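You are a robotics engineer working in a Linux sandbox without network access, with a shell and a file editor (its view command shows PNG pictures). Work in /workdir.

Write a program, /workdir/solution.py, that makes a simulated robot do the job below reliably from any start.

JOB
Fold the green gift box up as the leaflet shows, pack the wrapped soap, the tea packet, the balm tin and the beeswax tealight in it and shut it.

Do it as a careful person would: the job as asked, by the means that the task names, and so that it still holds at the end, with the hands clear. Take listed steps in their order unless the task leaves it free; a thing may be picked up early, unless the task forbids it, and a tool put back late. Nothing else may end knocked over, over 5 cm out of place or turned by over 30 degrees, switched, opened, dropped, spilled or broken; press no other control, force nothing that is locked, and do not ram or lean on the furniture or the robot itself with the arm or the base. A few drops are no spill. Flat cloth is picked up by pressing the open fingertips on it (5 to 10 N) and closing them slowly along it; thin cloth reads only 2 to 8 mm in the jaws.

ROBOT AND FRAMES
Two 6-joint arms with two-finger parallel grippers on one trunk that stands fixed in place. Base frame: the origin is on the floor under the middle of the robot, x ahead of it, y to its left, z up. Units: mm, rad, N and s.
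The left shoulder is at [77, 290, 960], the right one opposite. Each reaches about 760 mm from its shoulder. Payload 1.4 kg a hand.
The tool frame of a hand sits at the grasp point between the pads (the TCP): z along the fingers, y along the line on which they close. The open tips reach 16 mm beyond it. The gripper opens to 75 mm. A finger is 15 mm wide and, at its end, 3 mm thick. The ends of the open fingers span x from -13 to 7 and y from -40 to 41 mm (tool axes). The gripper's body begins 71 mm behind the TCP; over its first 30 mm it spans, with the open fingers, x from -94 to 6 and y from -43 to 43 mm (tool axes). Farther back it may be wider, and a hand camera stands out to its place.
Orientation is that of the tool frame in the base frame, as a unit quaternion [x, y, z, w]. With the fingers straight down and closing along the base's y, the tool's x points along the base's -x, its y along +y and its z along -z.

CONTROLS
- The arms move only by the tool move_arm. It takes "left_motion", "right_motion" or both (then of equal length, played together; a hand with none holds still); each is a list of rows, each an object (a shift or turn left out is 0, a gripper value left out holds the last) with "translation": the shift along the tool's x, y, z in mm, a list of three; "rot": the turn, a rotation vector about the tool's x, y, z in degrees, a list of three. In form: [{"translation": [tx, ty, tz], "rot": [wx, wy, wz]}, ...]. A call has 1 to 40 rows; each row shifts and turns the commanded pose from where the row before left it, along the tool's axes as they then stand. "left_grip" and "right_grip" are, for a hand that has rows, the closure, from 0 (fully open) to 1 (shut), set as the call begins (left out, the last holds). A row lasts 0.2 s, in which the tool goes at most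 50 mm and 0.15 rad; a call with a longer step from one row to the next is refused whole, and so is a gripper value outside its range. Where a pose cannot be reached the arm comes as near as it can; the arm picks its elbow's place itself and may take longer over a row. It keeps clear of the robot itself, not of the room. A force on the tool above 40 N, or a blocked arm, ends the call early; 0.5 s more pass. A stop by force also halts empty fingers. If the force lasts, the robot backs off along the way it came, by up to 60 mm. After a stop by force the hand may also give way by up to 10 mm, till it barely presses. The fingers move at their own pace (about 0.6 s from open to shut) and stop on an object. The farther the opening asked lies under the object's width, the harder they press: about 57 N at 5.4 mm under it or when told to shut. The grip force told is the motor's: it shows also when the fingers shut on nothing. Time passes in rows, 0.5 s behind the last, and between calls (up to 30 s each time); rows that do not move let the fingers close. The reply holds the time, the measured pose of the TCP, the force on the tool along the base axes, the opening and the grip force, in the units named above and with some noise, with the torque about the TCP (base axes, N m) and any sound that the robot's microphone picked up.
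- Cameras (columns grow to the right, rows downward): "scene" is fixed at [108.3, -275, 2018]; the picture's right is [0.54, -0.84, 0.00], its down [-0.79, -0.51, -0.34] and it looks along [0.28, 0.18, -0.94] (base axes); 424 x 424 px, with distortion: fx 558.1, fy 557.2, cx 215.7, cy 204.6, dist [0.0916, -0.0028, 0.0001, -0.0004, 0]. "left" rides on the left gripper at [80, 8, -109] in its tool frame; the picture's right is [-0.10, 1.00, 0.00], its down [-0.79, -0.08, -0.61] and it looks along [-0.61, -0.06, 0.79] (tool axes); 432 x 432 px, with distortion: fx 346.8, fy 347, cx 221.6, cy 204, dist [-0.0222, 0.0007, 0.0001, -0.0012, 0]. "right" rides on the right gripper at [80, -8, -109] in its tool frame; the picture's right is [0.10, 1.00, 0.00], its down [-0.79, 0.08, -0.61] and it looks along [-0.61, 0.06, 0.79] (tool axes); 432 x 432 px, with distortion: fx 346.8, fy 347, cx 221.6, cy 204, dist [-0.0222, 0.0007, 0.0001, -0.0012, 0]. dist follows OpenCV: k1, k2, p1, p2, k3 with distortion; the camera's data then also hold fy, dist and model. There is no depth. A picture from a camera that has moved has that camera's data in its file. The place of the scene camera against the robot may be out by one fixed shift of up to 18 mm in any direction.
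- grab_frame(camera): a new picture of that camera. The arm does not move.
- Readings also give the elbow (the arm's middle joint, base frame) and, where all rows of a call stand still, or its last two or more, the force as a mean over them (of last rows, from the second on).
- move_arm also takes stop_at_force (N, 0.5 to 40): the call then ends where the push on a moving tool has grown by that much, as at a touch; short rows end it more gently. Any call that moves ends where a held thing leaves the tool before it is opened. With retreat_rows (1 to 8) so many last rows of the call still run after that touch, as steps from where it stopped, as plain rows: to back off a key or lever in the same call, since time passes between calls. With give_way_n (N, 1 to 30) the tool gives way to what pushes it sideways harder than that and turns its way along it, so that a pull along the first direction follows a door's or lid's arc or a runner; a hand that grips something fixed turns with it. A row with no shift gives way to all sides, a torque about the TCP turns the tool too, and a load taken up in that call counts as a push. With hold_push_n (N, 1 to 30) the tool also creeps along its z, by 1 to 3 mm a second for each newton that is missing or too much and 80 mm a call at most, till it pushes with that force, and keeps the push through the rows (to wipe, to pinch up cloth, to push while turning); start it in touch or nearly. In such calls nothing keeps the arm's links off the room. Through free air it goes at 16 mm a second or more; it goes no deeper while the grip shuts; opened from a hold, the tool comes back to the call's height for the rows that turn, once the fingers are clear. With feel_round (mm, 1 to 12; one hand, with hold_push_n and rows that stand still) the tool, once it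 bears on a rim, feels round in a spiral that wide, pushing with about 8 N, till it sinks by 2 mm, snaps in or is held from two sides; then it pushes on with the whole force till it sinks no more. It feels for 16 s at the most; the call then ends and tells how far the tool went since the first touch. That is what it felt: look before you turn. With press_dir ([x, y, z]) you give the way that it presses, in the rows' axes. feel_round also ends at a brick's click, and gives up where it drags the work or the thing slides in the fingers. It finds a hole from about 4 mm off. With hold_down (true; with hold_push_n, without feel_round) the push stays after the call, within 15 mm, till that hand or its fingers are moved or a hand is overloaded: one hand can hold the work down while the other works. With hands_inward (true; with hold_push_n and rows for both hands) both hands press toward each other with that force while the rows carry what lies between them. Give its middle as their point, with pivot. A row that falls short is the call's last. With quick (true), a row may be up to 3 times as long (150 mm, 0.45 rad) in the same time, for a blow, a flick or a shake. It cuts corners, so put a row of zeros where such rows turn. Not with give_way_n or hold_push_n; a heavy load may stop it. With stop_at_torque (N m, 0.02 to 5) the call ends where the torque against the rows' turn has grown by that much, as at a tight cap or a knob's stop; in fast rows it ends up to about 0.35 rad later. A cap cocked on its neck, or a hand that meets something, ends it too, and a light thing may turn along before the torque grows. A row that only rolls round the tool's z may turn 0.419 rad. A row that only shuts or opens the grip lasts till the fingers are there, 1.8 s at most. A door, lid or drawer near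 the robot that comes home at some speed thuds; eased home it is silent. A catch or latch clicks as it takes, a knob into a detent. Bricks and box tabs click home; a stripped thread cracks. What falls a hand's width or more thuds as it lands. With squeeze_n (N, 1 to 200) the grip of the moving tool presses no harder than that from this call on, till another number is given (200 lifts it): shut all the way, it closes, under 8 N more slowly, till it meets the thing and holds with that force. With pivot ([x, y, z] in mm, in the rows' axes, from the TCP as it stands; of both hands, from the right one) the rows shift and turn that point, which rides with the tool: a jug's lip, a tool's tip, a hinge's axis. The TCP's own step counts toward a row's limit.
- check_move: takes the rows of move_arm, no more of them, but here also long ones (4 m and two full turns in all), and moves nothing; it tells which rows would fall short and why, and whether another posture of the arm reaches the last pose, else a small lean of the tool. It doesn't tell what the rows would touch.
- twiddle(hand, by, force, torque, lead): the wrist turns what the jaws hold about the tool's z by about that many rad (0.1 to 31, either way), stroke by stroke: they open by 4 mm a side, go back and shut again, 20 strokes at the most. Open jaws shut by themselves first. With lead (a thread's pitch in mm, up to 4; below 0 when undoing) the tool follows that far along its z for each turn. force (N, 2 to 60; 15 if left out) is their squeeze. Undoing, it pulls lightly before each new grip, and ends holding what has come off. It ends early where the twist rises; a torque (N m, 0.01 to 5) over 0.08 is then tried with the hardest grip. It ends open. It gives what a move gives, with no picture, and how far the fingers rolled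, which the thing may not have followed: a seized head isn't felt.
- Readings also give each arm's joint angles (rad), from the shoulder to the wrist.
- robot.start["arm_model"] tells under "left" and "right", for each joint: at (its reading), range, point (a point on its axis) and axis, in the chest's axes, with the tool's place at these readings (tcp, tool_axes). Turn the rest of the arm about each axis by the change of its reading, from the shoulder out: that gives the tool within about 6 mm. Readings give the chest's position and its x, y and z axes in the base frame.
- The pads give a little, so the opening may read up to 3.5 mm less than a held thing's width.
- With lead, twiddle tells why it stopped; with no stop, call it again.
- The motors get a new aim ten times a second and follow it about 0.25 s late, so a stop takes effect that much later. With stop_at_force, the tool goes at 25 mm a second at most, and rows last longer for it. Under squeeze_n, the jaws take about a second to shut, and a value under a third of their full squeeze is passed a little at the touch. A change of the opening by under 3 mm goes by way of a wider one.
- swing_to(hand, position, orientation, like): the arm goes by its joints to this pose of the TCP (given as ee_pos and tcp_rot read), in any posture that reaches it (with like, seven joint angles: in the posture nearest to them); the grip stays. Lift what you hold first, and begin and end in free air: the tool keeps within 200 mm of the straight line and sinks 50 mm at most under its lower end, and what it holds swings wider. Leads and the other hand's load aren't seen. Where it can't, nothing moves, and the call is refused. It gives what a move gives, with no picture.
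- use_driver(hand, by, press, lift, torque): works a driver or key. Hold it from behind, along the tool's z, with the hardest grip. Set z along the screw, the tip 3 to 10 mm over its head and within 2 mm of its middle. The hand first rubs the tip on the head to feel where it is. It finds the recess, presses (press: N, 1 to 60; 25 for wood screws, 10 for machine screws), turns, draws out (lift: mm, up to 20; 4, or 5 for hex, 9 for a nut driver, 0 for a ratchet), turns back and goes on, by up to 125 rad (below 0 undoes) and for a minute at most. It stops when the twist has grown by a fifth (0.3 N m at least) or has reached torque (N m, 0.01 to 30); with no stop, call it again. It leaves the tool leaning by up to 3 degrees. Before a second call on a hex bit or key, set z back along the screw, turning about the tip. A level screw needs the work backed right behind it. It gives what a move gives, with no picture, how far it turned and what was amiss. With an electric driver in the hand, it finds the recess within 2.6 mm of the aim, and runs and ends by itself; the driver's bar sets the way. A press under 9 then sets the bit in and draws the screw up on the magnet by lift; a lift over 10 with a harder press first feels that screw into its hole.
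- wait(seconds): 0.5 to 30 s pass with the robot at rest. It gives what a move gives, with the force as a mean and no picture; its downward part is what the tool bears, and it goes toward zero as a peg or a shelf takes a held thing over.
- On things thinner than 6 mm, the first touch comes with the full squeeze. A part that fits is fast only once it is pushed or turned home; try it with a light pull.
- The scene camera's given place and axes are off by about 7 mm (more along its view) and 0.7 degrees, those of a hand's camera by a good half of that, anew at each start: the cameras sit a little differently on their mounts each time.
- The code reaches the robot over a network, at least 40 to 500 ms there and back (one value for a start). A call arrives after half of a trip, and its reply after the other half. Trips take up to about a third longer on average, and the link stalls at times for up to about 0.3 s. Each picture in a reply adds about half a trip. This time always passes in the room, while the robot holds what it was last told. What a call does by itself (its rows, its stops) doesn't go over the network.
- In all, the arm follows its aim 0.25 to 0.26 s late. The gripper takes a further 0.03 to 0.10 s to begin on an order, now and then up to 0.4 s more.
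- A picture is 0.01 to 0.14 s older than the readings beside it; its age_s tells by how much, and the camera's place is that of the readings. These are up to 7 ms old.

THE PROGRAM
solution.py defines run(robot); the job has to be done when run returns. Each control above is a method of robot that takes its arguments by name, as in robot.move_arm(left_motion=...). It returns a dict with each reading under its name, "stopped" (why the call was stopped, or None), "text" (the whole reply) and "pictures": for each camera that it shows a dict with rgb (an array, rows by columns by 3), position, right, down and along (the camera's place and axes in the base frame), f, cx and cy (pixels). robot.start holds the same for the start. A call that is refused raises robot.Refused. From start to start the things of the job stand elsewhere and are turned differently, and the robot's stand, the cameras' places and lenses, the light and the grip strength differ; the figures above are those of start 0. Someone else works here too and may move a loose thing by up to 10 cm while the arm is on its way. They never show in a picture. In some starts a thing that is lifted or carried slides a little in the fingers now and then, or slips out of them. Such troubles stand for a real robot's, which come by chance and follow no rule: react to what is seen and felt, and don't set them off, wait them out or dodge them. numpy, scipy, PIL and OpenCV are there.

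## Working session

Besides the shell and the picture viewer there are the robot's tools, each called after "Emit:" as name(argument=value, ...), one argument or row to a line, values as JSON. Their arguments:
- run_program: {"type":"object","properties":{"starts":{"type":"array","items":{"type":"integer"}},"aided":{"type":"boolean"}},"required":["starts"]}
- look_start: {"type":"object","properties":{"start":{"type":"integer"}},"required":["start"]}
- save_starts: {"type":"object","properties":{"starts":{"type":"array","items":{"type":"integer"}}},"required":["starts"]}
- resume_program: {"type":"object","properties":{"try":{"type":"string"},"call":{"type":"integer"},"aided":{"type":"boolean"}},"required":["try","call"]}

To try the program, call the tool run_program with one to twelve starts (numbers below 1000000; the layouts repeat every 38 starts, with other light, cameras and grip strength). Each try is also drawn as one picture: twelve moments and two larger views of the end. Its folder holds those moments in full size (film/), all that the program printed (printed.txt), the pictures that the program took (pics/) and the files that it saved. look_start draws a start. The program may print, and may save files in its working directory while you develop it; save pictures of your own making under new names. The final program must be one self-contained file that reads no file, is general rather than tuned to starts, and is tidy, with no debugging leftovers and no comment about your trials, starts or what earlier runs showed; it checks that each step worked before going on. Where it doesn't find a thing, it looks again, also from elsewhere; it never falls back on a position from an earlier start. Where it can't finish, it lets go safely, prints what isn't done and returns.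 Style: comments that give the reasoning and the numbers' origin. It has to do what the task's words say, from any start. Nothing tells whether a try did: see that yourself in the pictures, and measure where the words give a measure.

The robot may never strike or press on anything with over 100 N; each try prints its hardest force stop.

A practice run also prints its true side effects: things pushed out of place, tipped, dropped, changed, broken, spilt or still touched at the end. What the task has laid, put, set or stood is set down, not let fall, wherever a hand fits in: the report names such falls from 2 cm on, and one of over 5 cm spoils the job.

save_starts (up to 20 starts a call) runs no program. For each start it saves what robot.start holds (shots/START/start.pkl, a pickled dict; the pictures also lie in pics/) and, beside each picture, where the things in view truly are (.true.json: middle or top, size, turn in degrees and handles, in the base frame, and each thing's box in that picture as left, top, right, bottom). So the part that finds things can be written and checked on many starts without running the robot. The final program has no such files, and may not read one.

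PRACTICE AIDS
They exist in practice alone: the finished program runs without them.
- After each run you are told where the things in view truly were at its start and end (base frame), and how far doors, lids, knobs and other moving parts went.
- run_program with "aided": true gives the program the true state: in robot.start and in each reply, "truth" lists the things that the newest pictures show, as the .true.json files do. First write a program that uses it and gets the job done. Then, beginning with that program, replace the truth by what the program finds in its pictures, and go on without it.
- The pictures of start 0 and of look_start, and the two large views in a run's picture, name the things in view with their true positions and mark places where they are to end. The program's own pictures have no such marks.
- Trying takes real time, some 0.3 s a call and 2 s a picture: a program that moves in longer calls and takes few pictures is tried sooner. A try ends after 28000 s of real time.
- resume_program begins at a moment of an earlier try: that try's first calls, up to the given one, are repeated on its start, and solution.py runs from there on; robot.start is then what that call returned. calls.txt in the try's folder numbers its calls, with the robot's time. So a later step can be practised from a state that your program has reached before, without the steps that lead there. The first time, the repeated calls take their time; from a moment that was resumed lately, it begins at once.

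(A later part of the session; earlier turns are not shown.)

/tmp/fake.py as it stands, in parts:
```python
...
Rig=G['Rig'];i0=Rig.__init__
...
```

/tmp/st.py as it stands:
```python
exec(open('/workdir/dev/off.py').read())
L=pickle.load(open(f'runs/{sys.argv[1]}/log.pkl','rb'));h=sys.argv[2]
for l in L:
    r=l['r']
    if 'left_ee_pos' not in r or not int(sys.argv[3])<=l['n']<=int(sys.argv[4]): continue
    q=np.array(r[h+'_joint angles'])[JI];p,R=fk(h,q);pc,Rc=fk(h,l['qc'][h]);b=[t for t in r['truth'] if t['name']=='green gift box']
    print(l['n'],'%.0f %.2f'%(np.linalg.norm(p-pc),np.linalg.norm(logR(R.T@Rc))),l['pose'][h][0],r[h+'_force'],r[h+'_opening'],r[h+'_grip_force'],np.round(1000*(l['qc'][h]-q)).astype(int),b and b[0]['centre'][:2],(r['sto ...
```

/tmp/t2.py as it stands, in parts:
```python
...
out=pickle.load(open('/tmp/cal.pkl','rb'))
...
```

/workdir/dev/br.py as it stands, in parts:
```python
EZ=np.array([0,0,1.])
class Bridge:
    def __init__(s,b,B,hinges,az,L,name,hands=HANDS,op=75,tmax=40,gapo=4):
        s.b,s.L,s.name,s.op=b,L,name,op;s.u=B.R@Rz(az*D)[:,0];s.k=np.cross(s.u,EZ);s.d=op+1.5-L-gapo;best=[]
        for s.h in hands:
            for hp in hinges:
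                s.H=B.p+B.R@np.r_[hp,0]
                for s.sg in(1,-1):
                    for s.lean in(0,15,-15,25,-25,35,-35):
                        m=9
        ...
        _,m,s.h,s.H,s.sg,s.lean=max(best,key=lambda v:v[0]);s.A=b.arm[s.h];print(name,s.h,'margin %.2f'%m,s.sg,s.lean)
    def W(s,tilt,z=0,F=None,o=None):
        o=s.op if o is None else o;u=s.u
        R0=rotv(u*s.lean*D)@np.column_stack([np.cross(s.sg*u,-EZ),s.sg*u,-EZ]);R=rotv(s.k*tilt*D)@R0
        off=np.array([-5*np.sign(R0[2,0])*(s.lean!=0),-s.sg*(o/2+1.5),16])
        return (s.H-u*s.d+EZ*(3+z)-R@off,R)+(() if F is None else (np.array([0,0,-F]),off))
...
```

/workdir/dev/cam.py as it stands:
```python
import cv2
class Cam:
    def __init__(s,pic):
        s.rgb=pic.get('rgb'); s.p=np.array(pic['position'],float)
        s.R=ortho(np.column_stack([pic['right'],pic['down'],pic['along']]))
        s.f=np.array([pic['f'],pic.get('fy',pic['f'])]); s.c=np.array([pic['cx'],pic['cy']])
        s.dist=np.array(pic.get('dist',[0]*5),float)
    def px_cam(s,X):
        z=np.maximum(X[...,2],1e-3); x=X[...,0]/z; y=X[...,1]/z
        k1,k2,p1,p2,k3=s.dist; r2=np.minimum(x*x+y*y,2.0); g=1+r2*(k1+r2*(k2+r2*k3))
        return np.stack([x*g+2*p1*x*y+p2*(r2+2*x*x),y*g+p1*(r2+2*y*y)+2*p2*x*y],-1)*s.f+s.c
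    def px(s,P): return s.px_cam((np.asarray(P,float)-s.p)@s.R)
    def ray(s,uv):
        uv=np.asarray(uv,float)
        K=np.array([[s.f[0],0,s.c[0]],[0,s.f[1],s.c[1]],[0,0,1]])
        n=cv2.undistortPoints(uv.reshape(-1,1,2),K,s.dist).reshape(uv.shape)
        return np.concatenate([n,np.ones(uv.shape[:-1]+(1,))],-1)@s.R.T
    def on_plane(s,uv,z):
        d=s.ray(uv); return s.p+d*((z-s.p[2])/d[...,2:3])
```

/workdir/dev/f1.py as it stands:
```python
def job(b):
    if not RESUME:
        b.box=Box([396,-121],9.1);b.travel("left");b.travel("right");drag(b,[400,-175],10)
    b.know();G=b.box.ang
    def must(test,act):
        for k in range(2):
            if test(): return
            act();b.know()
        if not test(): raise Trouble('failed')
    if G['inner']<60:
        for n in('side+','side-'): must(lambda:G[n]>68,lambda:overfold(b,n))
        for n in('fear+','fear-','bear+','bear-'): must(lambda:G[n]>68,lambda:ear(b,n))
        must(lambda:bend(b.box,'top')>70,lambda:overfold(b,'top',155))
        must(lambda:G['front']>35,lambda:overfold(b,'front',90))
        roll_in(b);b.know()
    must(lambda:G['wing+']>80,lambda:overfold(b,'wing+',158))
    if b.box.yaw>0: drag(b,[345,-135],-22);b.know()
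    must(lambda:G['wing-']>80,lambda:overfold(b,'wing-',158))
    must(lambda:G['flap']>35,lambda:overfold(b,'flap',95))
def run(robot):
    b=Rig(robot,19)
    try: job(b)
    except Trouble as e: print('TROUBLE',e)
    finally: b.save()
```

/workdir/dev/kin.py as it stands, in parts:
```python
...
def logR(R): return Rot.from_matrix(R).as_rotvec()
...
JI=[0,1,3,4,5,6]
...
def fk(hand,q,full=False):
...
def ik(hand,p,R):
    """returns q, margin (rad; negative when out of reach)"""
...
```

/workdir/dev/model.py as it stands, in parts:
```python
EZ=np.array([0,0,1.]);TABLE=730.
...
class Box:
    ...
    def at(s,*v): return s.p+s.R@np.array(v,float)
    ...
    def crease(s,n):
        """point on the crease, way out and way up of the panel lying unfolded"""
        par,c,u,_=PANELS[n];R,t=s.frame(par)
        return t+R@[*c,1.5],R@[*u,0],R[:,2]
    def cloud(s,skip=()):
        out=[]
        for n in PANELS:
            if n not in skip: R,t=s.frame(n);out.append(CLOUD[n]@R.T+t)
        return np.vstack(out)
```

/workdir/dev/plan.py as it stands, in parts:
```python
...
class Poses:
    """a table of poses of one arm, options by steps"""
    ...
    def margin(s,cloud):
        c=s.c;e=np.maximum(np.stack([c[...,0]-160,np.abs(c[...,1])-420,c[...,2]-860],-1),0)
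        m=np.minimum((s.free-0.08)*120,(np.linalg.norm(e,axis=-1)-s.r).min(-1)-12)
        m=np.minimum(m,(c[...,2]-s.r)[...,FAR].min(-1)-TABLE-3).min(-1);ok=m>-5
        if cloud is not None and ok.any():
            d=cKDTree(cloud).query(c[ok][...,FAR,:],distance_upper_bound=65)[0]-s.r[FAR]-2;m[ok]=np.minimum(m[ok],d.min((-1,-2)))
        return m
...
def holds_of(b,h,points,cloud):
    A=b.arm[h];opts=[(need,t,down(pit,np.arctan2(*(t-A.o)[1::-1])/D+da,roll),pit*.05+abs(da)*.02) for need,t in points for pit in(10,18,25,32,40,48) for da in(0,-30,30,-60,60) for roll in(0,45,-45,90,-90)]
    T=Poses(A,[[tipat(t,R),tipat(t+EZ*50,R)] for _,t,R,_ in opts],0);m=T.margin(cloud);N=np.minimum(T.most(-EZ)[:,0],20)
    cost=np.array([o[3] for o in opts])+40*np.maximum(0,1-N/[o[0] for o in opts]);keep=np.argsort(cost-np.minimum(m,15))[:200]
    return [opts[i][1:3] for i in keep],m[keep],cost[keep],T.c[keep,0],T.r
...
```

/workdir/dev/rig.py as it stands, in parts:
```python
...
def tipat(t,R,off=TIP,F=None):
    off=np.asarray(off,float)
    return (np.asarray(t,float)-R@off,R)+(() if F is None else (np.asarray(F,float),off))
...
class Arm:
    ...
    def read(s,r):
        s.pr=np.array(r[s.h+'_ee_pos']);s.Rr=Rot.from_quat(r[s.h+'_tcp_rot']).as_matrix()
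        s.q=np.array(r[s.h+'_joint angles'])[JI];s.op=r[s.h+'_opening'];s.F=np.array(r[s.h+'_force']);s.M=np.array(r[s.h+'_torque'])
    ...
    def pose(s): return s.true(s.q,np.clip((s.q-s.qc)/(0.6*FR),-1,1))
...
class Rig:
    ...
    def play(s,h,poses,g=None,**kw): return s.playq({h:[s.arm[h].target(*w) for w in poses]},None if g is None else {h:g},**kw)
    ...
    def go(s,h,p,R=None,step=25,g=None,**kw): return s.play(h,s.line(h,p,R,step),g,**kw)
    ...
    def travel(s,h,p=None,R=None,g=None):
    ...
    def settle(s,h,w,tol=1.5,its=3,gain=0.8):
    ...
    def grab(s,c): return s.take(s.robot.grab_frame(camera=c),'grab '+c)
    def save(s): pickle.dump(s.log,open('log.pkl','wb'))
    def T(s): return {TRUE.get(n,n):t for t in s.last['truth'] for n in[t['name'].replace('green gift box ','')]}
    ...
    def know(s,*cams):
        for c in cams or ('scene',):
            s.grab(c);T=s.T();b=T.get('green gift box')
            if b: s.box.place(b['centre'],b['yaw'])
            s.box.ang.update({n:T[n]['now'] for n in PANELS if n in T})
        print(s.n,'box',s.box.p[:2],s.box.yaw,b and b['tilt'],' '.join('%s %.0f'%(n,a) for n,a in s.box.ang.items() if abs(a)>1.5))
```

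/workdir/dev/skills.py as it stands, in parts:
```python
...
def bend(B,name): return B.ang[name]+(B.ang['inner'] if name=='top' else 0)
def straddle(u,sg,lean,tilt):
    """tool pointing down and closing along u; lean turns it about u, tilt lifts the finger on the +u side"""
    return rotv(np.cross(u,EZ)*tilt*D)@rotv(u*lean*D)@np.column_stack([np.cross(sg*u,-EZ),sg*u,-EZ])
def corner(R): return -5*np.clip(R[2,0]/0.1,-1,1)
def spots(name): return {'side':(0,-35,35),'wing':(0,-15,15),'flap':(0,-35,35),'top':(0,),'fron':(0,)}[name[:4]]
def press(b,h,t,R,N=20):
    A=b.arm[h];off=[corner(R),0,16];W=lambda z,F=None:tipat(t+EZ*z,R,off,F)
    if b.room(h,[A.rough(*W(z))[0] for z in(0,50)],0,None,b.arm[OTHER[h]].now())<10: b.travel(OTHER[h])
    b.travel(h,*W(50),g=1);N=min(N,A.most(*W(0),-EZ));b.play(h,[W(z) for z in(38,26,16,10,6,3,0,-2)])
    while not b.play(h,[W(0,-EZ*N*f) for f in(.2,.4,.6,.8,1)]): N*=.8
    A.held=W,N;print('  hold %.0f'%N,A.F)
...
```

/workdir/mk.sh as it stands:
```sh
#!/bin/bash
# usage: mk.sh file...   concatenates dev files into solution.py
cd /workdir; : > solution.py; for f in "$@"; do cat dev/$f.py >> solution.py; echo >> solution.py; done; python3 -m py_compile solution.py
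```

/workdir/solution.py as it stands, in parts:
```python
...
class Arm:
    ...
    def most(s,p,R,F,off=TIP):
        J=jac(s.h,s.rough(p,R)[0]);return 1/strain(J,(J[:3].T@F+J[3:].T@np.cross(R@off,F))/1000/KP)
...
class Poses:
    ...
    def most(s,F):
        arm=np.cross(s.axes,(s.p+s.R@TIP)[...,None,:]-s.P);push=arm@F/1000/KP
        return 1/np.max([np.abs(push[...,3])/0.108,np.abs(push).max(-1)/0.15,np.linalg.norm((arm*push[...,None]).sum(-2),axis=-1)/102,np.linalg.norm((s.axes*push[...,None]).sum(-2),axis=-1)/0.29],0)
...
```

Emit:
resume_program(
  try="034_start19",
  call=303,
  aided=true,
)

```text
start 19: the program ran to its end; ended at 746 s after 86 calls; force stops 0; side effects: none; picture: runs/037_start19/film.png
truly, at the start (base frame, mm): green gift box middle [396.0, -121.0, 731.0], turned 9.0 degrees; wrapped soap middle [287.0, 224.0, 739.0], turned -91.0 degrees; green gift box inside top [395.0, -120.0, 733.0], turned 9.0 degrees; tea packet middle [340.0, 333.0, 739.0], turned -2.0 degrees; balm tin middle [415.0, 407.0, 739.0], turned -110.0 degrees; beeswax tealight middle [462.0, 180.0, 738.0], turned -125.0 degrees; green gift box left back ear middle [272.0, -47.0, 731.0], turned to 0.0 degrees (shut 90.0, open 0.0); green gift box left lid wing middle [268.0, 46.0, 731.0], turned to 0.0 degrees (shut 90.0, open 0.0); green gift box lid flap middle [354.0, 142.0, 731.0], turned to 0.0 degrees (shut 90.0, open 0.0); green gift box back wall middle [381.0, -29.0, 731.0], turned to -0.0 degrees (shut 90.0, open 0.0); green gift box lid middle [367.0, 59.0, 731.0], turned to -0.0 degrees (shut 90.0, open 0.0); green gift box left side middle [286.0, -139.0, 731.0], turned to 0.0 degrees (shut 90.0, open 0.0); green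 gift box right lid wing middle [466.0, 77.0, 731.0], turned to 0.0 degrees (shut 90.0, open 0.0); green gift box left front ear middle [301.0, -232.0, 731.0], turned to -0.0 degrees (shut 90.0, open 0.0); green gift box right back ear middle [491.0, -12.0, 731.0], turned to 0.0 degrees (shut 90.0, open 0.0); mould tube middle [302.0, 520.0, 772.0], turned -90.0 degrees
truly, at the end (base frame, mm): green gift box middle [404.0, -164.0, 732.0], turned 9.0 degrees; wrapped soap middle [287.0, 224.0, 739.0], turned -91.0 degrees; green gift box inside top [404.0, -162.0, 733.0], turned 9.0 degrees; balm tin middle [415.0, 407.0, 739.0], turned -110.0 degrees; beeswax tealight middle [462.0, 180.0, 738.0], turned -125.0 degrees; green gift box lid middle [374.0, 16.0, 731.0], turned to 0.1 degrees (shut 90.0, open 0.0); green gift box right lid wing middle [472.0, 35.0, 732.0], turned to 0.1 degrees (shut 90.0, open 0.0); green gift box left lid wing middle [274.0, 2.0, 732.0], turned to 0.2 degrees (shut 90.0, open 0.0); green gift box lid flap middle [360.0, 99.0, 732.0], turned to 0.1 degrees (shut 90.0, open 0.0); green gift box back wall middle [388.0, -71.0, 732.0], turned to -0.1 degrees (shut 90.0, open 0.0); green gift box left back ear middle [333.0, -103.0, 756.0], turned to 76.8 degrees (shut 90.0, open 0.0); green gift box right back ear middle [451.0, -87.0, 757.0], turned to 85.0 degrees (shut 90.0, open 0.0); box leaflet middle [639.0, 79.0, 863.0], turned -89.0 degrees; green gift box left side middle [319.0, -178.0, 756.0], turned to 90.2 degrees (shut 90.0, open 0.0); green gift box right side middle [490.0, -150.0, 756.0], turned to 88.9 degrees (shut 90.0, open 0.0); green gift box wall top middle [415.0, -229.0, 781.0], turned to 85.2 degrees (shut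 90.0, open 0.0)
truly, parts that move: green gift box left back ear turns from 90 (shut) to 0 (open) degrees: 0 at the start, 0 to 76.9 on the way, 76.8 at the end; green gift box left lid wing turns from 90 (shut) to 0 (open) degrees: 0 at the start, 0 to 0.2 on the way, 0.2 at the end; green gift box lid flap turns from 90 (shut) to 0 (open) degrees: 0 at the start, 0 to 0.1 on the way, 0.1 at the end; green gift box back wall turns from 90 (shut) to 0 (open) degrees: -0 at the start, -0.4 to -0 on the way, -0.1 at the end; green gift box lid turns from 90 (shut) to 0 (open) degrees: -0 at the start, -0 to 0.3 on the way, 0.1 at the end; green gift box left side turns from 90 (shut) to 0 (open) degrees: 0 at the start, 0 to 90.3 on the way, 90.2 at the end; green gift box right lid wing turns from 90 (shut) to 0 (open) degrees: 0 at the start, 0 to 8.2 on the way, 0.1 at the end; green gift box left front ear turns from 90 (shut) to 0 (open) degrees: -0 at the start, -0 to -0 on the way, -0 at the end
304 box [ 404. -165.] 9.0 0 front 89 top 85 inner 94 side+ 89 fear+ 90 bear+ 85 side- 90 fear- 90 bear- 77
pair -9 left [ 2.1 20.6 -2.8] (-15, 1, -30, -10) [-32. 195.   3.] pitch 25
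  hold 19 [ 2.6  1.8 15.8]
  315 edge tip [47.4  1.8] wing+ 0.3 [404.0, -164.0, 732.0]
  316 lift tip [-7.6  5.1] wing+ 0.6 [404.0, -164.0, 732.0]
  320 back tip [52.7  2.2] wing+ 0.6 [404.0, -164.0, 732.0]
  321 edge tip [47.8  1.9] wing+ 0.6 [404.0, -164.0, 732.0]
  322 lift tip [38.5  5.4] wing+ 5.1 [404.0, -164.0, 732.0]
  326 back tip [58.8  2.9] wing+ 1.0 [404.0, -164.0, 732.0]
  327 edge tip [39.3  2.6] wing+ 1.0 [404.0, -164.0, 732.0]
  328 lift tip [-11.8   5.6] wing+ 0.0 [404.0, -164.0, 732.0]
  330 back tip [54.2  1.3] wing+ 0.0 [404.0, -164.0, 732.0]
  331 touch tip [43.9  2.4] wing+ 0.0 [404.0, -164.0, 732.0]
  332 aim [33.2 18.5] tip [38.1  5.9] wing+ 5.8 [404.0, -164.0, 732.0]
  333 aim [18.7 29.6] tip [-12.   11.7] wing+ 0.1 [404.0, -164.0, 732.0]
  335 aim [-4.  30.7] tip [-15.7  29.3] wing+ 0.1 [404.0, -164.0, 732.0]
  337 aim [-18.9  24.6] tip [-32.7  20.2] wing+ 0.1 [404.0, -164.0, 732.0]
  343 aim [-28.2  12.9] tip [-34.3   6.8] wing+ 0.1 [404.0, -164.0, 732.0]
346 box [ 404. -164.] 9.0 0 front 89 top 85 inner 94 side+ 89 fear+ 90 bear+ 85 side- 90 fear- 90 bear- 77
pair -9 left [ 2.3 20.6 -2.7] (-15, 1, -30, -10) [-32. 195.   3.] pitch 25
  hold 19 [ 4.4  0.2 14.1]
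  356 edge tip [45.1  1.9] wing+ 0.1 [404.0, -164.0, 732.0]
  357 lift tip [-11.6   9.3] wing+ 0.8 [404.0, -164.0, 732.0]
  361 back tip [57.4  2.3] wing+ 0.8 [404.0, -164.0, 732.0]
  362 edge tip [46.6  1.5] wing+ 0.8 [404.0, -164.0, 732.0]
  363 lift tip [36.6  6.8] wing+ 8.2 [404.0, -164.0, 732.0]
  367 back tip [51.6  2.1] wing+ 0.4 [404.0, -164.0, 732.0]
  368 edge tip [55.3  1.5] wing+ 0.4 [404.0, -164.0, 732.0]
  369 lift tip [7.6 4. ] wing+ 0.0 [404.0, -164.0, 732.0]
  373 back tip [55.   0.4] wing+ 0.0 [404.0, -164.0, 732.0]
  374 touch tip [37.8  0.6] wing+ 0.0 [404.0, -164.0, 732.0]
  375 aim [33.2 18.5] tip [36.4  6.4] wing+ 7.4 [404.0, -164.0, 732.0]
  376 aim [18.7 29.6] tip [-14.8  15.7] wing+ 0.1 [404.0, -164.0, 732.0]
  378 aim [-4.  30.7] tip [-19.3  29.1] wing+ 0.1 [404.0, -164.0, 732.0]
  380 aim [-18.9  24.6] tip [-31.2  20.4] wing+ 0.1 [404.0, -164.0, 732.0]
  386 aim [-28.2  12.9] tip [-35.8   4.1] wing+ 0.1 [404.0, -164.0, 732.0]
389 box [ 404. -164.] 9.0 0 front 89 top 85 inner 94 side+ 89 fear+ 90 bear+ 85 side- 90 fear- 90 bear- 77
TROUBLE failed
```

```bash
cd /workdir; cat > /tmp/t9.py <<'E'
exec(open('/workdir/dev/off.py').read())
from scipy.spatial.transform import Rotation as Rot
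L={l['n']:l for l in pickle.load(open('runs/034_start19/log.pkl','rb'))}
h='left';r=L[296]['r'];pm,Rm=np.array(r['left_ee_pos']),Rot.from_quat(r['left_tcp_rot']).as_matrix()
p0,R0=fk(h,L[296]['qc'][h])
for l in pickle.load(open('runs/036_start19/log.pkl','rb')):
    r=l['r']
    if 'left_ee_pos' not in r or not 311<l['n']<329: continue
    p1,R1=fk(h,l['qc'][h]);pc,Rc=pm+Rm@R0.T@(p1-p0),Rm@R0.T@R1;qc=ik(h,pc,Rc)[0];q=np.array(r['left_joint angles'])[JI];p,R=fk(h,q)
    print(l['n'],'%.0f %.2f'%(np.linalg.norm(p-pc),np.linalg.norm(logR(R.T@Rc))),np.round(1000*(qc-q)).astype(int),r['left_force'])
E
python3 /tmp/t9.py; python3 /tmp/st.py 037_start19 left 313 329; grep -l "arm was blocked" runs/*/printed.txt
```

```text
312 15 0.03 [  6  19   9   8  10 -14] [0.6, -0.1, 1.4]
313 13 0.02 [ -2 -27   1  20  11 -16] [7.0, -2.8, -2.3]
314 25 0.05 [ -8 -31 -22   3   3  -8] [-1.1, -0.8, -3.2]
315 44 0.14 [ 33   6  37  71 -60  22] [8.1, 0.9, 4.4]
316 49 0.16 [ 34 -29  49 111 -67  28] [13.2, 0.1, -2.4]
317 18 0.03 [  5  31   8 -22 -26   5] [0.1, 0.5, 2.2]
318 15 0.04 [  1  22  18 -32 -29  22] [0.7, 0.8, 2.0]
319 8 0.01 [ -8 -26  22   2  -3  -1] [6.1, -3.2, -0.8]
320 18 0.03 [-12 -29  -7  22  13 -11] [-0.2, -1.9, -1.3]
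321 33 0.11 [ 25  -6  17  78 -48  24] [10.2, -1.0, 0.0]
322 47 0.16 [ 34 -20  33 115 -66  29] [12.5, -0.2, -2.3]
323 46 0.15 [ 35 -23  36 106 -58  44] [12.3, -1.3, -2.1]
324 60 0.21 [ 46 -12  38 133 -76  60] [12.5, 1.2, -2.0]
325 73 0.27 [  57   -2   14  178 -136   66] [8.4, 4.3, -2.2]
326 76 0.26 [  58   -7   50  152 -110   73] [14.6, 1.2, -0.2]
327 95 0.37 [  64   31   17  220 -192   73] [7.4, 5.7, 1.2]
328 101 0.35 [  74   47   46  182 -138   83] [11.0, 4.2, 2.5]
313 20 0.06 [509.87  68.03 748.76] [-0.3, -0.6, -0.6] 0.0 39.6 [  6 -14 -24 -11 -28 -12] [404.0, -164.0] 
314 21 0.07 [510.28  67.7  748.8 ] [-1.6, 0.4, -1.3] 0.0 39.9 [  6 -16 -25 -12 -27 -12] [404.0, -164.0] 
315 55 0.19 [502.79  68.26 748.61] [9.5, 1.6, 5.3] 0.0 39.5 [ 39  24  45  98 -46  28] [404.0, -164.0] 
316 16 0.02 [450.65  62.74 751.02] [6.7, -0.9, -1.5] 0.0 39.4 [  6 -37  17   1 -21  15] [404.0, -164.0] 
317 18 0.02 [507.48  72.11 748.9 ] [0.2, 0.1, 4.0] 0.0 40.2 [  3  31  11 -24 -12  -2] [404.0, -164.0] 
318 20 0.03 [507.85  71.6  748.66] [-0.6, 0.7, 6.3] 0.0 40.5 [ 14  29  14 -36  25   0] [404.0, -164.0] 
319 20 0.03 [507.38  71.51 748.41] [-0.3, 2.5, 7.6] 0.0 39.8 [ 20  29  14 -46  30   4] [404.0, -164.0] 
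320 22 0.06 [508.01  71.58 748.89] [-0.5, 3.5, 8.0] 0.0 39.5 [ 25  31  13 -55  30 -23] [404.0, -164.0] 
321 49 0.16 [502.46  70.82 748.95] [11.2, 1.9, 5.7] 0.0 40.0 [ 40  36  26  75 -45  30] [404.0, -164.0] 
322 41 0.13 [493.56  69.63 752.38] [13.6, -0.3, -2.6] 0.0 39.3 [ 36 -26  20 100 -56  42] [404.0, -164.0] 
323 19 0.03 [513.8   72.04 749.11] [2.4, 0.2, 5.3] 0.0 40.1 [  2  32  17 -38 -26  -4] [404.0, -164.0] 
324 20 0.05 [513.28  72.8  748.73] [6.1, 0.8, 6.1] 0.0 40.0 [  6  35  11 -31 -39 -18] [404.0, -164.0] 
325 18 0.06 [513.75  72.14 748.93] [-2.7, 3.1, 3.0] 0.0 39.4 [ 12  32  -7  -4 -52 -13] [404.0, -164.0] 
326 29 0.09 [513.58  72.23 749.82] [3.0, 1.4, 5.2] 0.0 39.6 [ 15  38  15   0 -66  18] [404.0, -164.0] 
327 46 0.16 [495.36  65.6  749.31] [7.2, 1.8, 4.3] 0.0 39.6 [ 35  35  25  71 -60  20] [404.0, -164.0] 
328 15 0.03 [447.11  55.58 751.76] [5.8, -2.3, -1.6] 0.0 40.1 [  2 -28   7  17 -31  17] [404.0, -164.0] 
329 18 0.03 [509.55  66.46 748.83] [-4.6, 0.9, 4.9] 0.0 39.9 [  2  34   5 -21 -22  -6] [404.0, -164.0] 
runs/026_start19/printed.txt
runs/027_start19/printed.txt
runs/031_start19/printed.txt
runs/032_start19/printed.txt
runs/036_start19/printed.txt
```

```bash
cd /workdir; cat > /tmp/t9.py <<'E'
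exec(open('/workdir/dev/off.py').read())
from scipy.spatial.transform import Rotation as Rot
big=[]
for d in sorted(glob.glob('runs/0[1-3]*')):
    if not os.path.exists(d+'/log.pkl') or d[5:8] in('035','036'): continue
    try: L=[l for l in pickle.load(open(d+'/log.pkl','rb')) if 'left_ee_pos' in l['r'] and 'qc' in l]
    except Exception as e: continue
    seen=False
    for l in L:
        r=l['r']
        for h in('left','right'):
            if h not in l['qc']: continue
            q=np.array(r[h+'_joint angles'])[JI];p,R=fk(h,q);pc,Rc=fk(h,l['qc'][h]);e=np.round(1000*(l['qc'][h]-q)).astype(int)
            s='%s %d %s %.0f %.2f %s %s'%(d[5:8],l['n'],h,np.linalg.norm(p-pc),np.linalg.norm(logR(R.T@Rc)),e,r[h+'_force'])
            if r['stopped'] and h in r['stopped'] and 'blocked' in r['stopped']: print('STOP',s,r['stopped'][:20])
            elif not r['stopped'] and not seen: big.append((np.linalg.norm(p-pc),np.abs(e[3]),np.abs(e[1]),s))
        if r['stopped']: seen=True
for k in range(3):
    print('--');u=set()
    for v in sorted(big,key=lambda v:-v[k]):
        if v[3][:3] not in u and len(u)<5: u.add(v[3][:3]);print(v[3])
E
python3 /tmp/t9.py; grep -A3 -B3 "blocked" runs/032_start19/printed.txt | cut -c1-250
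```

```text
10 0 N18 88 0.22 [  3 118  35  70   9   9] [ 0.9 -0.3 15.3] [-4.5 -3.4  2.2]
10 0 N22 107 0.27 [  2 129  76  58   8   9] [-2.3  4.2 19.4] [-5.6 -3.3  0.7]
10 0 N26 125 0.31 [  3 162  71  75   9   8] [-0.2  2.1 22.7] [-6.  -0.8 -0.7]
15 STOPPED stopped in row 2 (left hand): the arm was blocked (hand on something outside); the commanded pose is now the measured one
  last 30
25 0 N10 52 0.13 [-6 57 33 39 -8 -3] [-1.1  1.1  7.8] [-0.3  2.8  3.6]
25 0 N14 73 0.19 [-6 86 38 64 -7 -3] [ 2.  -3.1 14.2] [-1.   3.5  2.4]
25 0 N18 94 0.25 [ -5 113  47  84  -5  -3] [ 0.6 -2.9 17.5] [-1.3  4.8  1.5]
25 0 N22 114 0.30 [ -5 140  58 100  -5  -3] [-1.6  0.4 20.9] [-2.3  6.6  0.1]
25 0 N26 134 0.35 [ -5 168  63 119  -4  -2] [-1.4  1.2 24.5] [-3.9  8.6 -1.5]
28 STOPPED stopped in row 2 (left hand): the arm was blocked (hand on something outside); the commanded pose is now the measured one
  last 28
38 0 N10 71 0.20 [  1  59  36 104 -10  20] [ 1.6 -1.3 10.3] [0.8 4.7 4.2]
34 STOPPED stopped in row 2 (left hand): the arm was blocked (hand on something outside); the commanded pose is now the measured one
  last 14
25 60 N10 44 0.10 [  6  70   1  26 -25  12] [-1.7  4.3  8.1] [-0.3 10.2  3.6]
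25 60 N14 64 0.14 [  6  94  18  30 -35  12] [-3.7  5.7 12.3] [-0.9 11.1  2.9]
25 60 N18 84 0.19 [  6 116  38  34 -45  13] [-2.8  5.2 16.3] [-1.1 11.4  2.5]
25 60 N22 103 0.24 [  4 141  51  41 -57  12] [-0.2  2.1 21.5] [-2.5 11.8  1.1]
25 60 N26 120 0.28 [  6 174  44  58 -67  13] [ 1.6 -2.4 25.3] [-3.3 14.9 -0.8]
48 STOPPED stopped in row 2 (left hand): the arm was blocked (hand on something outside); the commanded pose is now the measured one
  last 30
pre 38 0.10 [ -6  53   7  35 -11 -10] [-0.4 -0.8  6.5] [-3.1  3.6  3.4]
push 37 0.10 [ -6  49   9  35  -9 -10] [-5.6  7.4 14.4] [-3.5  3.5  1.9]Traceback (most recent call last):
  File "/tmp/t9.py", line 14, in <module>
    s='%s %d %s %.0f %.2f %s %s'%(d[5:8],l['n'],h,np.linalg.norm(p-pc),np.linalg.norm(logR(R.T@Rc)),e,r[h+'_force'])
                                         ~^^^^^
KeyError: 'n'
```

```bash
cd /workdir; cat > dev/f3.py <<'E'
def job(b):
    b.know();B=b.box;name='wing+';L=42;c,u,_=B.crease(name);k=np.cross(u,EZ);h='left';A=b.arm[h]
    t=B.at(-32,195,3);w=t-b.arm['right'].o
    opts,m,cost,C,r=holds_of(b,'right',[(18,t)],B.cloud())
    def W(v,op,lean,tilt,F=None,sg=1):
        R=straddle(u,sg,lean,tilt)
        return tipat(c+u*v[0]+EZ*v[1],R,[corner(straddle(u,sg,lean,0)),sg*(op/2 if op else -3),16],F)
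    T=Poses(A,[[W([L,0],40,ln,tl) for ln in(-30,-15) for tl in(-9,0)]],40)
    g=np.array([(cdist(x,T.c[0].reshape(-1,3))-np.tile(T.r,4)-r[:,None]).min()-30 for x in C]);i=np.argmax(np.minimum(np.minimum(g,m),15)-cost);print(g[i],m[i],T.margin(None))
    press(b,'right',*opts[i]);b.travel(h,*W([L+12,50],40,-30,-9),g=1)
    def say(tag):
        p,R=A.pose();v=p+R@W([0,0],op,ln,tl,EZ)[3]-c;return '%s %.0f/%.1f t%.0f F%.0f a%.0f |'%(tag,v@u,v[2],np.arcsin(R[:,2]@u)/D,A.F@u,b.T()[name]['now'])
    for op,ln,tl,H in((40,-30,-9,6.5),(40,-15,-9,6.5),(0,-30,-3,6.5),(0,-30,4,6.5),(0,-15,-3,6.5),(0,-15,-10,6.5),(40,-30,-9,6.5),(40,-15,-9,4.5),(40,-30,-15,6.5),(0,-30,-10,6.5)):
        X=lambda v,F=None:W(v,op,ln,tl,F);b.go(h,*X([L+12,12]),step=12,g=1-op/75);b.settle(h,X([L+12,4]),2.5);b.grab(h);out=[]
        b.play(h,[X([L+10,z]) for z in(1,-1,-3)]+[X([L+x,-1.5],-EZ*4-u*f) for x,f in((10,0),(7,1),(4,2),(1,2),(1,4),(1,H),(1,H))]);out.append(say('edge'))
        b.play(h,[X([L,z],-u*H+EZ*f) for z,f in((0,-2),(1,0),(3,1),(6,2),(9,2.5),(10,2.5))]);out.append(say('lift'))
        b.play(h,[X([L,10],-u*H+EZ*2.5)]*8);out.append(say('wait'))
        b.play(h,[X([L,10],-u*H*f) for f in(.6,.3,0)]+[X([L+x,12]) for x in(5,12)]);A.bias[:]=0;print(op,ln,tl,H,*out)
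def run(robot):
    b=Rig(robot,19)
    try: job(b)
    except Trouble as e: print('TROUBLE',e)
    finally: b.save()
E
./mk.sh kin cam cal0 res model rig plan skills f3; echo "Rig.T=lambda s:__import__('collections').defaultdict(lambda:{'now':0})" > dev/fakex.py;  python3 /tmp/fake.py 19 | tail -14
```

```text
25.55172146237858 20.560500696629106 [-4.1]
  hold 19 [-1.1 -0.2 -2.2]
40 -30 -9 6.5 edge 45/-0.9 t-8 F-1 a0 | lift 43/9.1 t-8 F-1 a0 | wait 43/9.1 t-8 F-1 a0 |
40 -15 -9 6.5 edge 45/-0.8 t-8 F-1 a0 | lift 44/9.5 t-8 F-1 a0 | wait 44/9.5 t-8 F-1 a0 |
0 -30 -3 6.5 edge 45/-1.0 t-2 F-1 a0 | lift 43/9.1 t-2 F-1 a0 | wait 43/9.1 t-2 F-1 a0 |
0 -30 4 6.5 edge 45/-1.0 t4 F-1 a0 | lift 43/9.3 t4 F-1 a0 | wait 43/9.3 t4 F-1 a0 |
0 -15 -3 6.5 edge 45/-0.8 t-3 F-1 a0 | lift 43/9.1 t-3 F-1 a0 | wait 43/9.1 t-3 F-1 a0 |
0 -15 -10 6.5 edge 45/-0.7 t-6 F-1 a0 | lift 43/9.1 t-6 F-1 a0 | wait 43/9.1 t-6 F-1 a0 |
40 -30 -9 6.5 edge 45/-0.9 t-8 F-1 a0 | lift 43/9.1 t-8 F-1 a0 | wait 43/9.1 t-8 F-1 a0 |
40 -15 -9 4.5 edge 45/-0.7 t-8 F-1 a0 | lift 44/9.5 t-8 F-1 a0 | wait 44/9.5 t-8 F-1 a0 |
40 -30 -15 6.5 edge 45/-0.9 t-13 F-1 a0 | lift 43/9.1 t-13 F-1 a0 | wait 43/9.1 t-13 F-1 a0 |
0 -30 -10 6.5 edge 45/-0.9 t-8 F-1 a0 | lift 43/9.1 t-9 F-1 a0 | wait 43/9.1 t-9 F-1 a0 |
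calls 55 cpu 2
```

Emit:
resume_program(
  try="034_start19",
  call=303,
  aided=true,
)

```text
start 19: the program ran to its end; ended at 744 s after 92 calls; force stops 0; side effects: sampler lid is still touched; picture: runs/038_start19/film.png
truly, at the start (base frame, mm): green gift box middle [396.0, -121.0, 731.0], turned 9.0 degrees; wrapped soap middle [287.0, 224.0, 739.0], turned -91.0 degrees; green gift box inside top [395.0, -120.0, 733.0], turned 9.0 degrees; tea packet middle [340.0, 333.0, 739.0], turned -2.0 degrees; balm tin middle [415.0, 407.0, 739.0], turned -110.0 degrees; beeswax tealight middle [462.0, 180.0, 738.0], turned -125.0 degrees; green gift box left back ear middle [272.0, -47.0, 731.0], turned to 0.0 degrees (shut 90.0, open 0.0); green gift box left lid wing middle [268.0, 46.0, 731.0], turned to 0.0 degrees (shut 90.0, open 0.0); green gift box lid flap middle [354.0, 142.0, 731.0], turned to 0.0 degrees (shut 90.0, open 0.0); green gift box back wall middle [381.0, -29.0, 731.0], turned to -0.0 degrees (shut 90.0, open 0.0); green gift box lid middle [367.0, 59.0, 731.0], turned to -0.0 degrees (shut 90.0, open 0.0); green gift box left side middle [286.0, -139.0, 731.0], turned to 0.0 degrees (shut 90.0, open 0.0); green gift box right lid wing middle [466.0, 77.0, 731.0], turned to 0.0 degrees (shut 90.0, open 0.0); green gift box left front ear middle [301.0, -232.0, 731.0], turned to -0.0 degrees (shut 90.0, open 0.0); green gift box right back ear middle [491.0, -12.0, 731.0], turned to 0.0 degrees (shut 90.0, open 0.0); mould tube middle [302.0, 520.0, 772.0], turned -90.0 degrees
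truly, at the end (base frame, mm): green gift box middle [403.0, -165.0, 732.0], turned 9.0 degrees; green gift box inside top [403.0, -163.0, 733.0], turned 9.0 degrees; tea packet middle [340.0, 333.0, 739.0], turned -2.0 degrees; balm tin middle [415.0, 407.0, 739.0], turned -110.0 degrees; beeswax tealight middle [462.0, 180.0, 738.0], turned -125.0 degrees; green gift box lid middle [374.0, 15.0, 731.0], turned to 0.2 degrees (shut 90.0, open 0.0); green gift box left lid wing middle [274.0, 2.0, 732.0], turned to 0.2 degrees (shut 90.0, open 0.0); green gift box right lid wing middle [472.0, 34.0, 732.0], turned to 1.1 degrees (shut 90.0, open 0.0); green gift box lid flap middle [360.0, 98.0, 731.0], turned to 0.1 degrees (shut 90.0, open 0.0); green gift box back wall middle [388.0, -72.0, 732.0], turned to -0.2 degrees (shut 90.0, open 0.0); green gift box left back ear middle [333.0, -103.0, 756.0], turned to 76.8 degrees (shut 90.0, open 0.0); box leaflet middle [639.0, 79.0, 863.0], turned -89.0 degrees; green gift box right back ear middle [451.0, -88.0, 757.0], turned to 85.0 degrees (shut 90.0, open 0.0); green gift box left side middle [318.0, -179.0, 756.0], turned to 90.2 degrees (shut 90.0, open 0.0); green gift box right side middle [489.0, -151.0, 756.0], turned to 88.9 degrees (shut 90.0, open 0.0); green gift box inner wall middle [413.0, -226.0, 757.0], turned to 93.9 degrees (shut 90.0, open 0.0)
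truly, parts that move: green gift box left back ear turns from 90 (shut) to 0 (open) degrees: 0 at the start, 0 to 76.9 on the way, 76.8 at the end; green gift box left lid wing turns from 90 (shut) to 0 (open) degrees: 0 at the start, 0 to 0.2 on the way, 0.2 at the end; green gift box lid flap turns from 90 (shut) to 0 (open) degrees: 0 at the start, 0 to 0.1 on the way, 0.1 at the end; green gift box back wall turns from 90 (shut) to 0 (open) degrees: -0 at the start, -0.4 to -0 on the way, -0.2 at the end; green gift box lid turns from 90 (shut) to 0 (open) degrees: -0 at the start, -0 to 0.3 on the way, 0.2 at the end; green gift box left side turns from 90 (shut) to 0 (open) degrees: 0 at the start, 0 to 90.3 on the way, 90.2 at the end; green gift box right lid wing turns from 90 (shut) to 0 (open) degrees: 0 at the start, 0 to 7.7 on the way, 1.1 at the end; green gift box left front ear turns from 90 (shut) to 0 (open) degrees: -0 at the start, -0 to -0 on the way, -0 at the end
304 box [ 404. -165.] 9.0 0 front 89 top 85 inner 94 side+ 89 fear+ 90 bear+ 85 side- 90 fear- 90 bear- 77
25.55172146237858 20.560500696629106 [-4.1]
  hold 19 [ 2.7  1.9 16. ]
40 -30 -9 6.5 edge 49/1.9 t-7 F8 a0 | lift 38/4.8 t-9 F4 a6 | wait 38/6.0 t-9 F4 a8 |
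40 -15 -9 6.5 edge 40/2.5 t-8 F7 a1 | lift 6/6.7 t-14 F3 a0 | wait 3/5.8 t-15 F-1 a0 |
0 -30 -3 6.5 edge 52/1.6 t-1 F9 a0 | lift 38/2.8 t-4 F4 a2 | wait 37/2.7 t-4 F5 a3 |
0 -30 4 6.5 edge 45/0.4 t4 F8 a1 | lift 34/10.0 t2 F2 a0 | wait 9/9.3 t-2 F3 a0 |
0 -15 -3 6.5 edge 48/1.6 t-2 F3 a0 | lift 39/3.4 t-4 F6 a3 | wait 40/3.9 t-4 F5 a4 |
0 -15 -10 6.5 edge 40/1.4 t-6 F-2 a1 | lift 10/15.0 t-12 F4 a1 | wait 10/16.5 t-12 F3 a1 |
40 -30 -9 6.5 edge 49/1.7 t-7 F6 a1 | lift 38/4.1 t-9 F4 a6 | wait 38/5.1 t-9 F5 a6 |
40 -15 -9 4.5 edge 51/2.0 t-7 F7 a1 | lift 38/5.7 t-8 F11 a7 | wait 38/5.2 t-8 F9 a7 |
40 -30 -15 6.5 edge 48/2.1 t-12 F10 a1 | lift 39/3.9 t-14 F5 a4 | wait 40/5.4 t-14 F5 a5 |
0 -30 -10 6.5 edge 49/2.4 t-8 F9 a1 | lift 37/4.9 t-10 F7 a6 | wait 38/6.4 t-10 F7 a6 |
```

```bash
cd /workdir; python3 - <<'E'
o=open('runs/033_start19/solution.py').read()
br=o[o.index("class Bridge:"):o.index("def plan_hold(")]
a=br.index("        s.op=75 if");b=br.index("    def W(s,")
br=br[:a]+'''        s.op=75 if s.L>45 else 70;s.d=s.op+1.5-s.L*np.cos(bend(b.box,name)*D)-(4.5 if s.L>45 else 6.5);best=[];cloud=b.box.cloud([name])
        opts=[(e,sg,lean) for e in spots(name) for sg in(1,-1) for lean in(0,15,-15,25,-25,35,-35)];table=[]
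        for e,s.sg,s.lean in opts: s.H=c+s.k*e;s.H[2]=TABLE;table.append([s.W(0),s.W(25,o=62),s.W(0,50)])
        for h in hands:
            T=Poses(b.arm[h],table,70);m=T.margin(cloud);N=T.most(-EZ)[:,:2].min(1)
            best+=[(min(x,15)-abs(o[2])*.1-abs(o[0])*.05+min(n,24)*1.5,x,n,h,o) for x,n,o in zip(m,N,opts)]
        _,m,n,s.h,(e,s.sg,s.lean)=max(best);s.H=c+s.k*e;s.H[2]=TABLE;s.A=b.arm[s.h];print('bridge',name,s.h,'margin %.0f N %.0f'%(m,n),e,s.sg,s.lean)
'''+br[b:]
s=open('dev/skills.py').read()
s=s.replace("def press(",br+"def press(")
open('dev/skills.py','w').write(s)
s=open('dev/f1.py').read()
s=s.replace("    must(lambda:G['wing+']>80","    must(lambda:G['wing+']>9,lambda:Bridge(b,'wing+').run())\n    must(lambda:G['wing+']>80").replace("    must(lambda:G['wing-']>80","    must(lambda:G['wing-']>9,lambda:Bridge(b,'wing-').run())\n    must(lambda:G['wing-']>80")
open('dev/f1.py','w').write(s)
open('dev/fakex.py','w').write('''r0=G['Bridge'].run
def br(s,*a,**k): r0(s,*a,**k);s.b.box.ang[s.name]=25;return True
G['Bridge'].run=br
''')
E
./mk.sh kin cam cal0 res model rig plan skills f1; python3 /tmp/fake.py 19 | grep -v "^  [0-9]"; grep -B1 -A12 "^bridge" runs/029_start19/printed.txt | cut -c1-130 | head -32
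```

```text
bridge wing+ left margin 24 N 12 0 1 -15
pair -9 left [ 5.3 20.6 -2.8] (-15, 1, -30, -10) [-32. 195.   3.] pitch 25
  hold 19 [-1.1 -0.2 -2.2]
drag left 20.51968360701361
drag right 15.449369646983346
bridge wing- right margin 17 N 20 0 1 -15
pair 4 left [16.9 13.1 10.8] (-15, 1, 0, -20) [ 32. 165.   3.] pitch 32
  hold 19 [-1.1 -0.2 -2.2]
pair 2 left [26.5 18.3  8.2] (-35, 1, -30, -10) [-25. 148.   3.] pitch 10
  hold 20 [-1.1 -0.2 -2.2]
calls 75 cpu 10
```

Emit:
resume_program(
  try="034_start19",
  call=303,
  aided=true,
)

```text
start 19: the program ran to its end; ended at 932 s after 184 calls; force stops 1, the hardest at 40 N; side effects: none; picture: runs/039_start19/film.png
truly, at the start (base frame, mm): green gift box middle [396.0, -121.0, 731.0], turned 9.0 degrees; wrapped soap middle [287.0, 224.0, 739.0], turned -91.0 degrees; green gift box inside top [395.0, -120.0, 733.0], turned 9.0 degrees; tea packet middle [340.0, 333.0, 739.0], turned -2.0 degrees; balm tin middle [415.0, 407.0, 739.0], turned -110.0 degrees; beeswax tealight middle [462.0, 180.0, 738.0], turned -125.0 degrees; green gift box left back ear middle [272.0, -47.0, 731.0], turned to 0.0 degrees (shut 90.0, open 0.0); green gift box left lid wing middle [268.0, 46.0, 731.0], turned to 0.0 degrees (shut 90.0, open 0.0); green gift box lid flap middle [354.0, 142.0, 731.0], turned to 0.0 degrees (shut 90.0, open 0.0); green gift box back wall middle [381.0, -29.0, 731.0], turned to -0.0 degrees (shut 90.0, open 0.0); green gift box lid middle [367.0, 59.0, 731.0], turned to -0.0 degrees (shut 90.0, open 0.0); green gift box left side middle [286.0, -139.0, 731.0], turned to 0.0 degrees (shut 90.0, open 0.0); green gift box right lid wing middle [466.0, 77.0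, 731.0], turned to 0.0 degrees (shut 90.0, open 0.0); green gift box left front ear middle [301.0, -232.0, 731.0], turned to -0.0 degrees (shut 90.0, open 0.0); green gift box right back ear middle [491.0, -12.0, 731.0], turned to 0.0 degrees (shut 90.0, open 0.0); mould tube middle [302.0, 520.0, 772.0], turned -90.0 degrees
truly, at the end (base frame, mm): green gift box middle [423.0, -156.0, 732.0], turned -8.0 degrees; wrapped soap middle [287.0, 224.0, 739.0], turned -91.0 degrees; green gift box inside top [424.0, -154.0, 733.0], turned -8.0 degrees; beeswax tealight middle [462.0, 180.0, 738.0], turned -125.0 degrees; green gift box lid flap middle [459.0, 108.0, 732.0], turned to -0.0 degrees (shut 90.0, open 0.0); green gift box lid middle [448.0, 25.0, 731.0], turned to 0.0 degrees (shut 90.0, open 0.0); green gift box right lid wing middle [528.0, 17.0, 750.0], turned to 94.3 degrees (shut 90.0, open 0.0); green gift box back wall middle [436.0, -63.0, 732.0], turned to -0.0 degrees (shut 90.0, open 0.0); green gift box right back ear middle [492.0, -96.0, 756.0], turned to 84.9 degrees (shut 90.0, open 0.0); green gift box left back ear middle [374.0, -76.0, 756.0], turned to 76.6 degrees (shut 90.0, open 0.0); green gift box left lid wing middle [369.0, 38.0, 750.0], turned to 94.4 degrees (shut 90.0, open 0.0); green gift box right side middle [510.0, -168.0, 756.0], turned to 88.9 degrees (shut 90.0, open 0.0); box leaflet middle [644.0, 80.0, 863.0], turned -88.0 degrees; green gift box left side middle [338.0, -144.0, 756.0], turned to 90.0 degrees (shut 90.0, open 0.0); green gift box wall top middle [415.0, -221.0, 781.0], turned to 85.5 degrees (shut 90.0, open 0.0); green gift box front wall middle [414.0, -225.0, 756.0], turned to 89.4 degrees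 (shut 90.0, open 0.0)
truly, parts that move: green gift box left back ear turns from 90 (shut) to 0 (open) degrees: 0 at the start, 0 to 76.9 on the way, 76.6 at the end; green gift box left lid wing turns from 90 (shut) to 0 (open) degrees: 0 at the start, 0 to 164.2 on the way, 94.4 at the end; green gift box lid flap turns from 90 (shut) to 0 (open) degrees: 0 at the start, -0.1 to 11.9 on the way, -0 at the end; green gift box back wall turns from 90 (shut) to 0 (open) degrees: -0 at the start, -0.4 to -0 on the way, -0 at the end; green gift box lid turns from 90 (shut) to 0 (open) degrees: -0 at the start, -0 to 0.3 on the way, 0 at the end; green gift box left side turns from 90 (shut) to 0 (open) degrees: 0 at the start, 0 to 90.3 on the way, 90 at the end; green gift box right lid wing turns from 90 (shut) to 0 (open) degrees: 0 at the start, 0 to 167.9 on the way, 94.3 at the end; green gift box left front ear turns from 90 (shut) to 0 (open) degrees: -0 at the start, -0 to -0 on the way, -0 at the end
] pitch 32
  hold 20 [-0.8  0.1 15. ]
  408 touch tip [40.1  2.4] wing- 19.7 [423.0, -154.0, 732.0]
  409 aim [33.2 16. ] tip [33.9 13.2] wing- 37.1 [423.0, -154.0, 732.0]
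  410 aim [18.7 27.1] tip [28.5 18.9] wing- 47.5 [423.0, -154.0, 732.0]
  412 aim [-4.  30.7] tip [-1.5 29.2] wing- 97.9 [424.0, -154.0, 732.0]
  414 aim [-18.9  24.6] tip [-16.   20.8] wing- 130.9 [424.0, -154.0, 732.0]
  420 aim [-28.2  12.9] tip [-28.8  12.4] wing- 157.9 [424.0, -154.0, 732.0]
423 box [ 424. -154.] -8.0 0 front 89 top 85 inner 94 side+ 89 fear+ 90 bear+ 85 wing+ 94 side- 90 fear- 90 bear- 77 wing- 94
pair 2 left [29.3 10.6  5.3] (0, 1, -15, -10) [  0. 148.   3.] pitch 10
  hold 19 [ 1.1  0.2 14.9]
  432 edge tip [41.3  1.7] flap 0.2 [424.0, -154.0, 731.0]
  433 lift tip [-19.2  26.7] flap 0.0 [424.0, -154.0, 732.0]
  436 back tip [53.9  1.8] flap 0.0 [424.0, -154.0, 732.0]
  437 edge tip [40.4  1.8] flap -0.0 [424.0, -154.0, 731.0]
  438 lift tip [29.7 13.5] flap -0.0 [423.0, -154.0, 732.0]
  442 back tip [55.7  1.9] flap 0.0 [423.0, -154.0, 732.0]
  443 edge tip [40.5  0.7] flap -0.1 [423.0, -154.0, 731.0]
  444 lift tip [37.8  9.6] flap 11.9 [423.0, -155.0, 732.0]
  448 back tip [56.2  1.3] flap 0.0 [423.0, -155.0, 732.0]
  449 touch tip [40.3  1.7] flap -0.0 [423.0, -155.0, 732.0]
  450 aim [32.8 18.3] tip [38.7  8. ] flap 8.9 [423.0, -155.0, 731.0]
  451 aim [18.5 29.3] tip [-15.1  28.3] flap -0.0 [423.0, -155.0, 732.0]
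  457 aim [-1.3 30.5] tip [ 1.3 30.9] flap 0.0 [423.0, -155.0, 732.0]
460 box [ 423. -155.] -8.0 0 front 89 top 85 inner 94 side+ 89 fear+ 90 bear+ 85 wing+ 94 side- 90 fear- 90 bear- 77 wing- 94
pair 2 left [27.1 11.1 11.7] (0, 1, -30, -10) [ 25. 148.   3.] pitch 10
  hold 20 [ 0.5  0.5 17.1]
  470 edge tip [41.2  1.7] flap -0.1 [423.0, -155.0, 732.0]
  471 lift tip [-19.2  39.9] flap 0.4 [423.0, -155.0, 732.0]
  475 back tip [55.3  2.3] flap 0.4 [423.0, -155.0, 732.0]
476 STOPPED stopped in row 6 (left hand): the force on the tool passed its limit at 40 N (the readings are from after the stop); the commanded pose is now the measured one
  476 touch tip [48.4  3.2] flap -0.0 [423.0, -156.0, 732.0]
  477 aim [32.8 18.3] tip [-0.2 31.4] flap -0.0 [423.0, -156.0, 732.0]
  478 aim [18.5 29.3] tip [-11.   37.5] flap -0.0 [423.0, -156.0, 732.0]
  484 aim [-1.3 30.5] tip [-3.1 34.2] flap -0.0 [423.0, -156.0, 732.0]
487 box [ 423. -156.] -8.0 0 front 89 top 86 inner 94 side+ 89 fear+ 90 bear+ 85 wing+ 94 side- 90 fear- 90 bear- 77 wing- 94
TROUBLE failed
```

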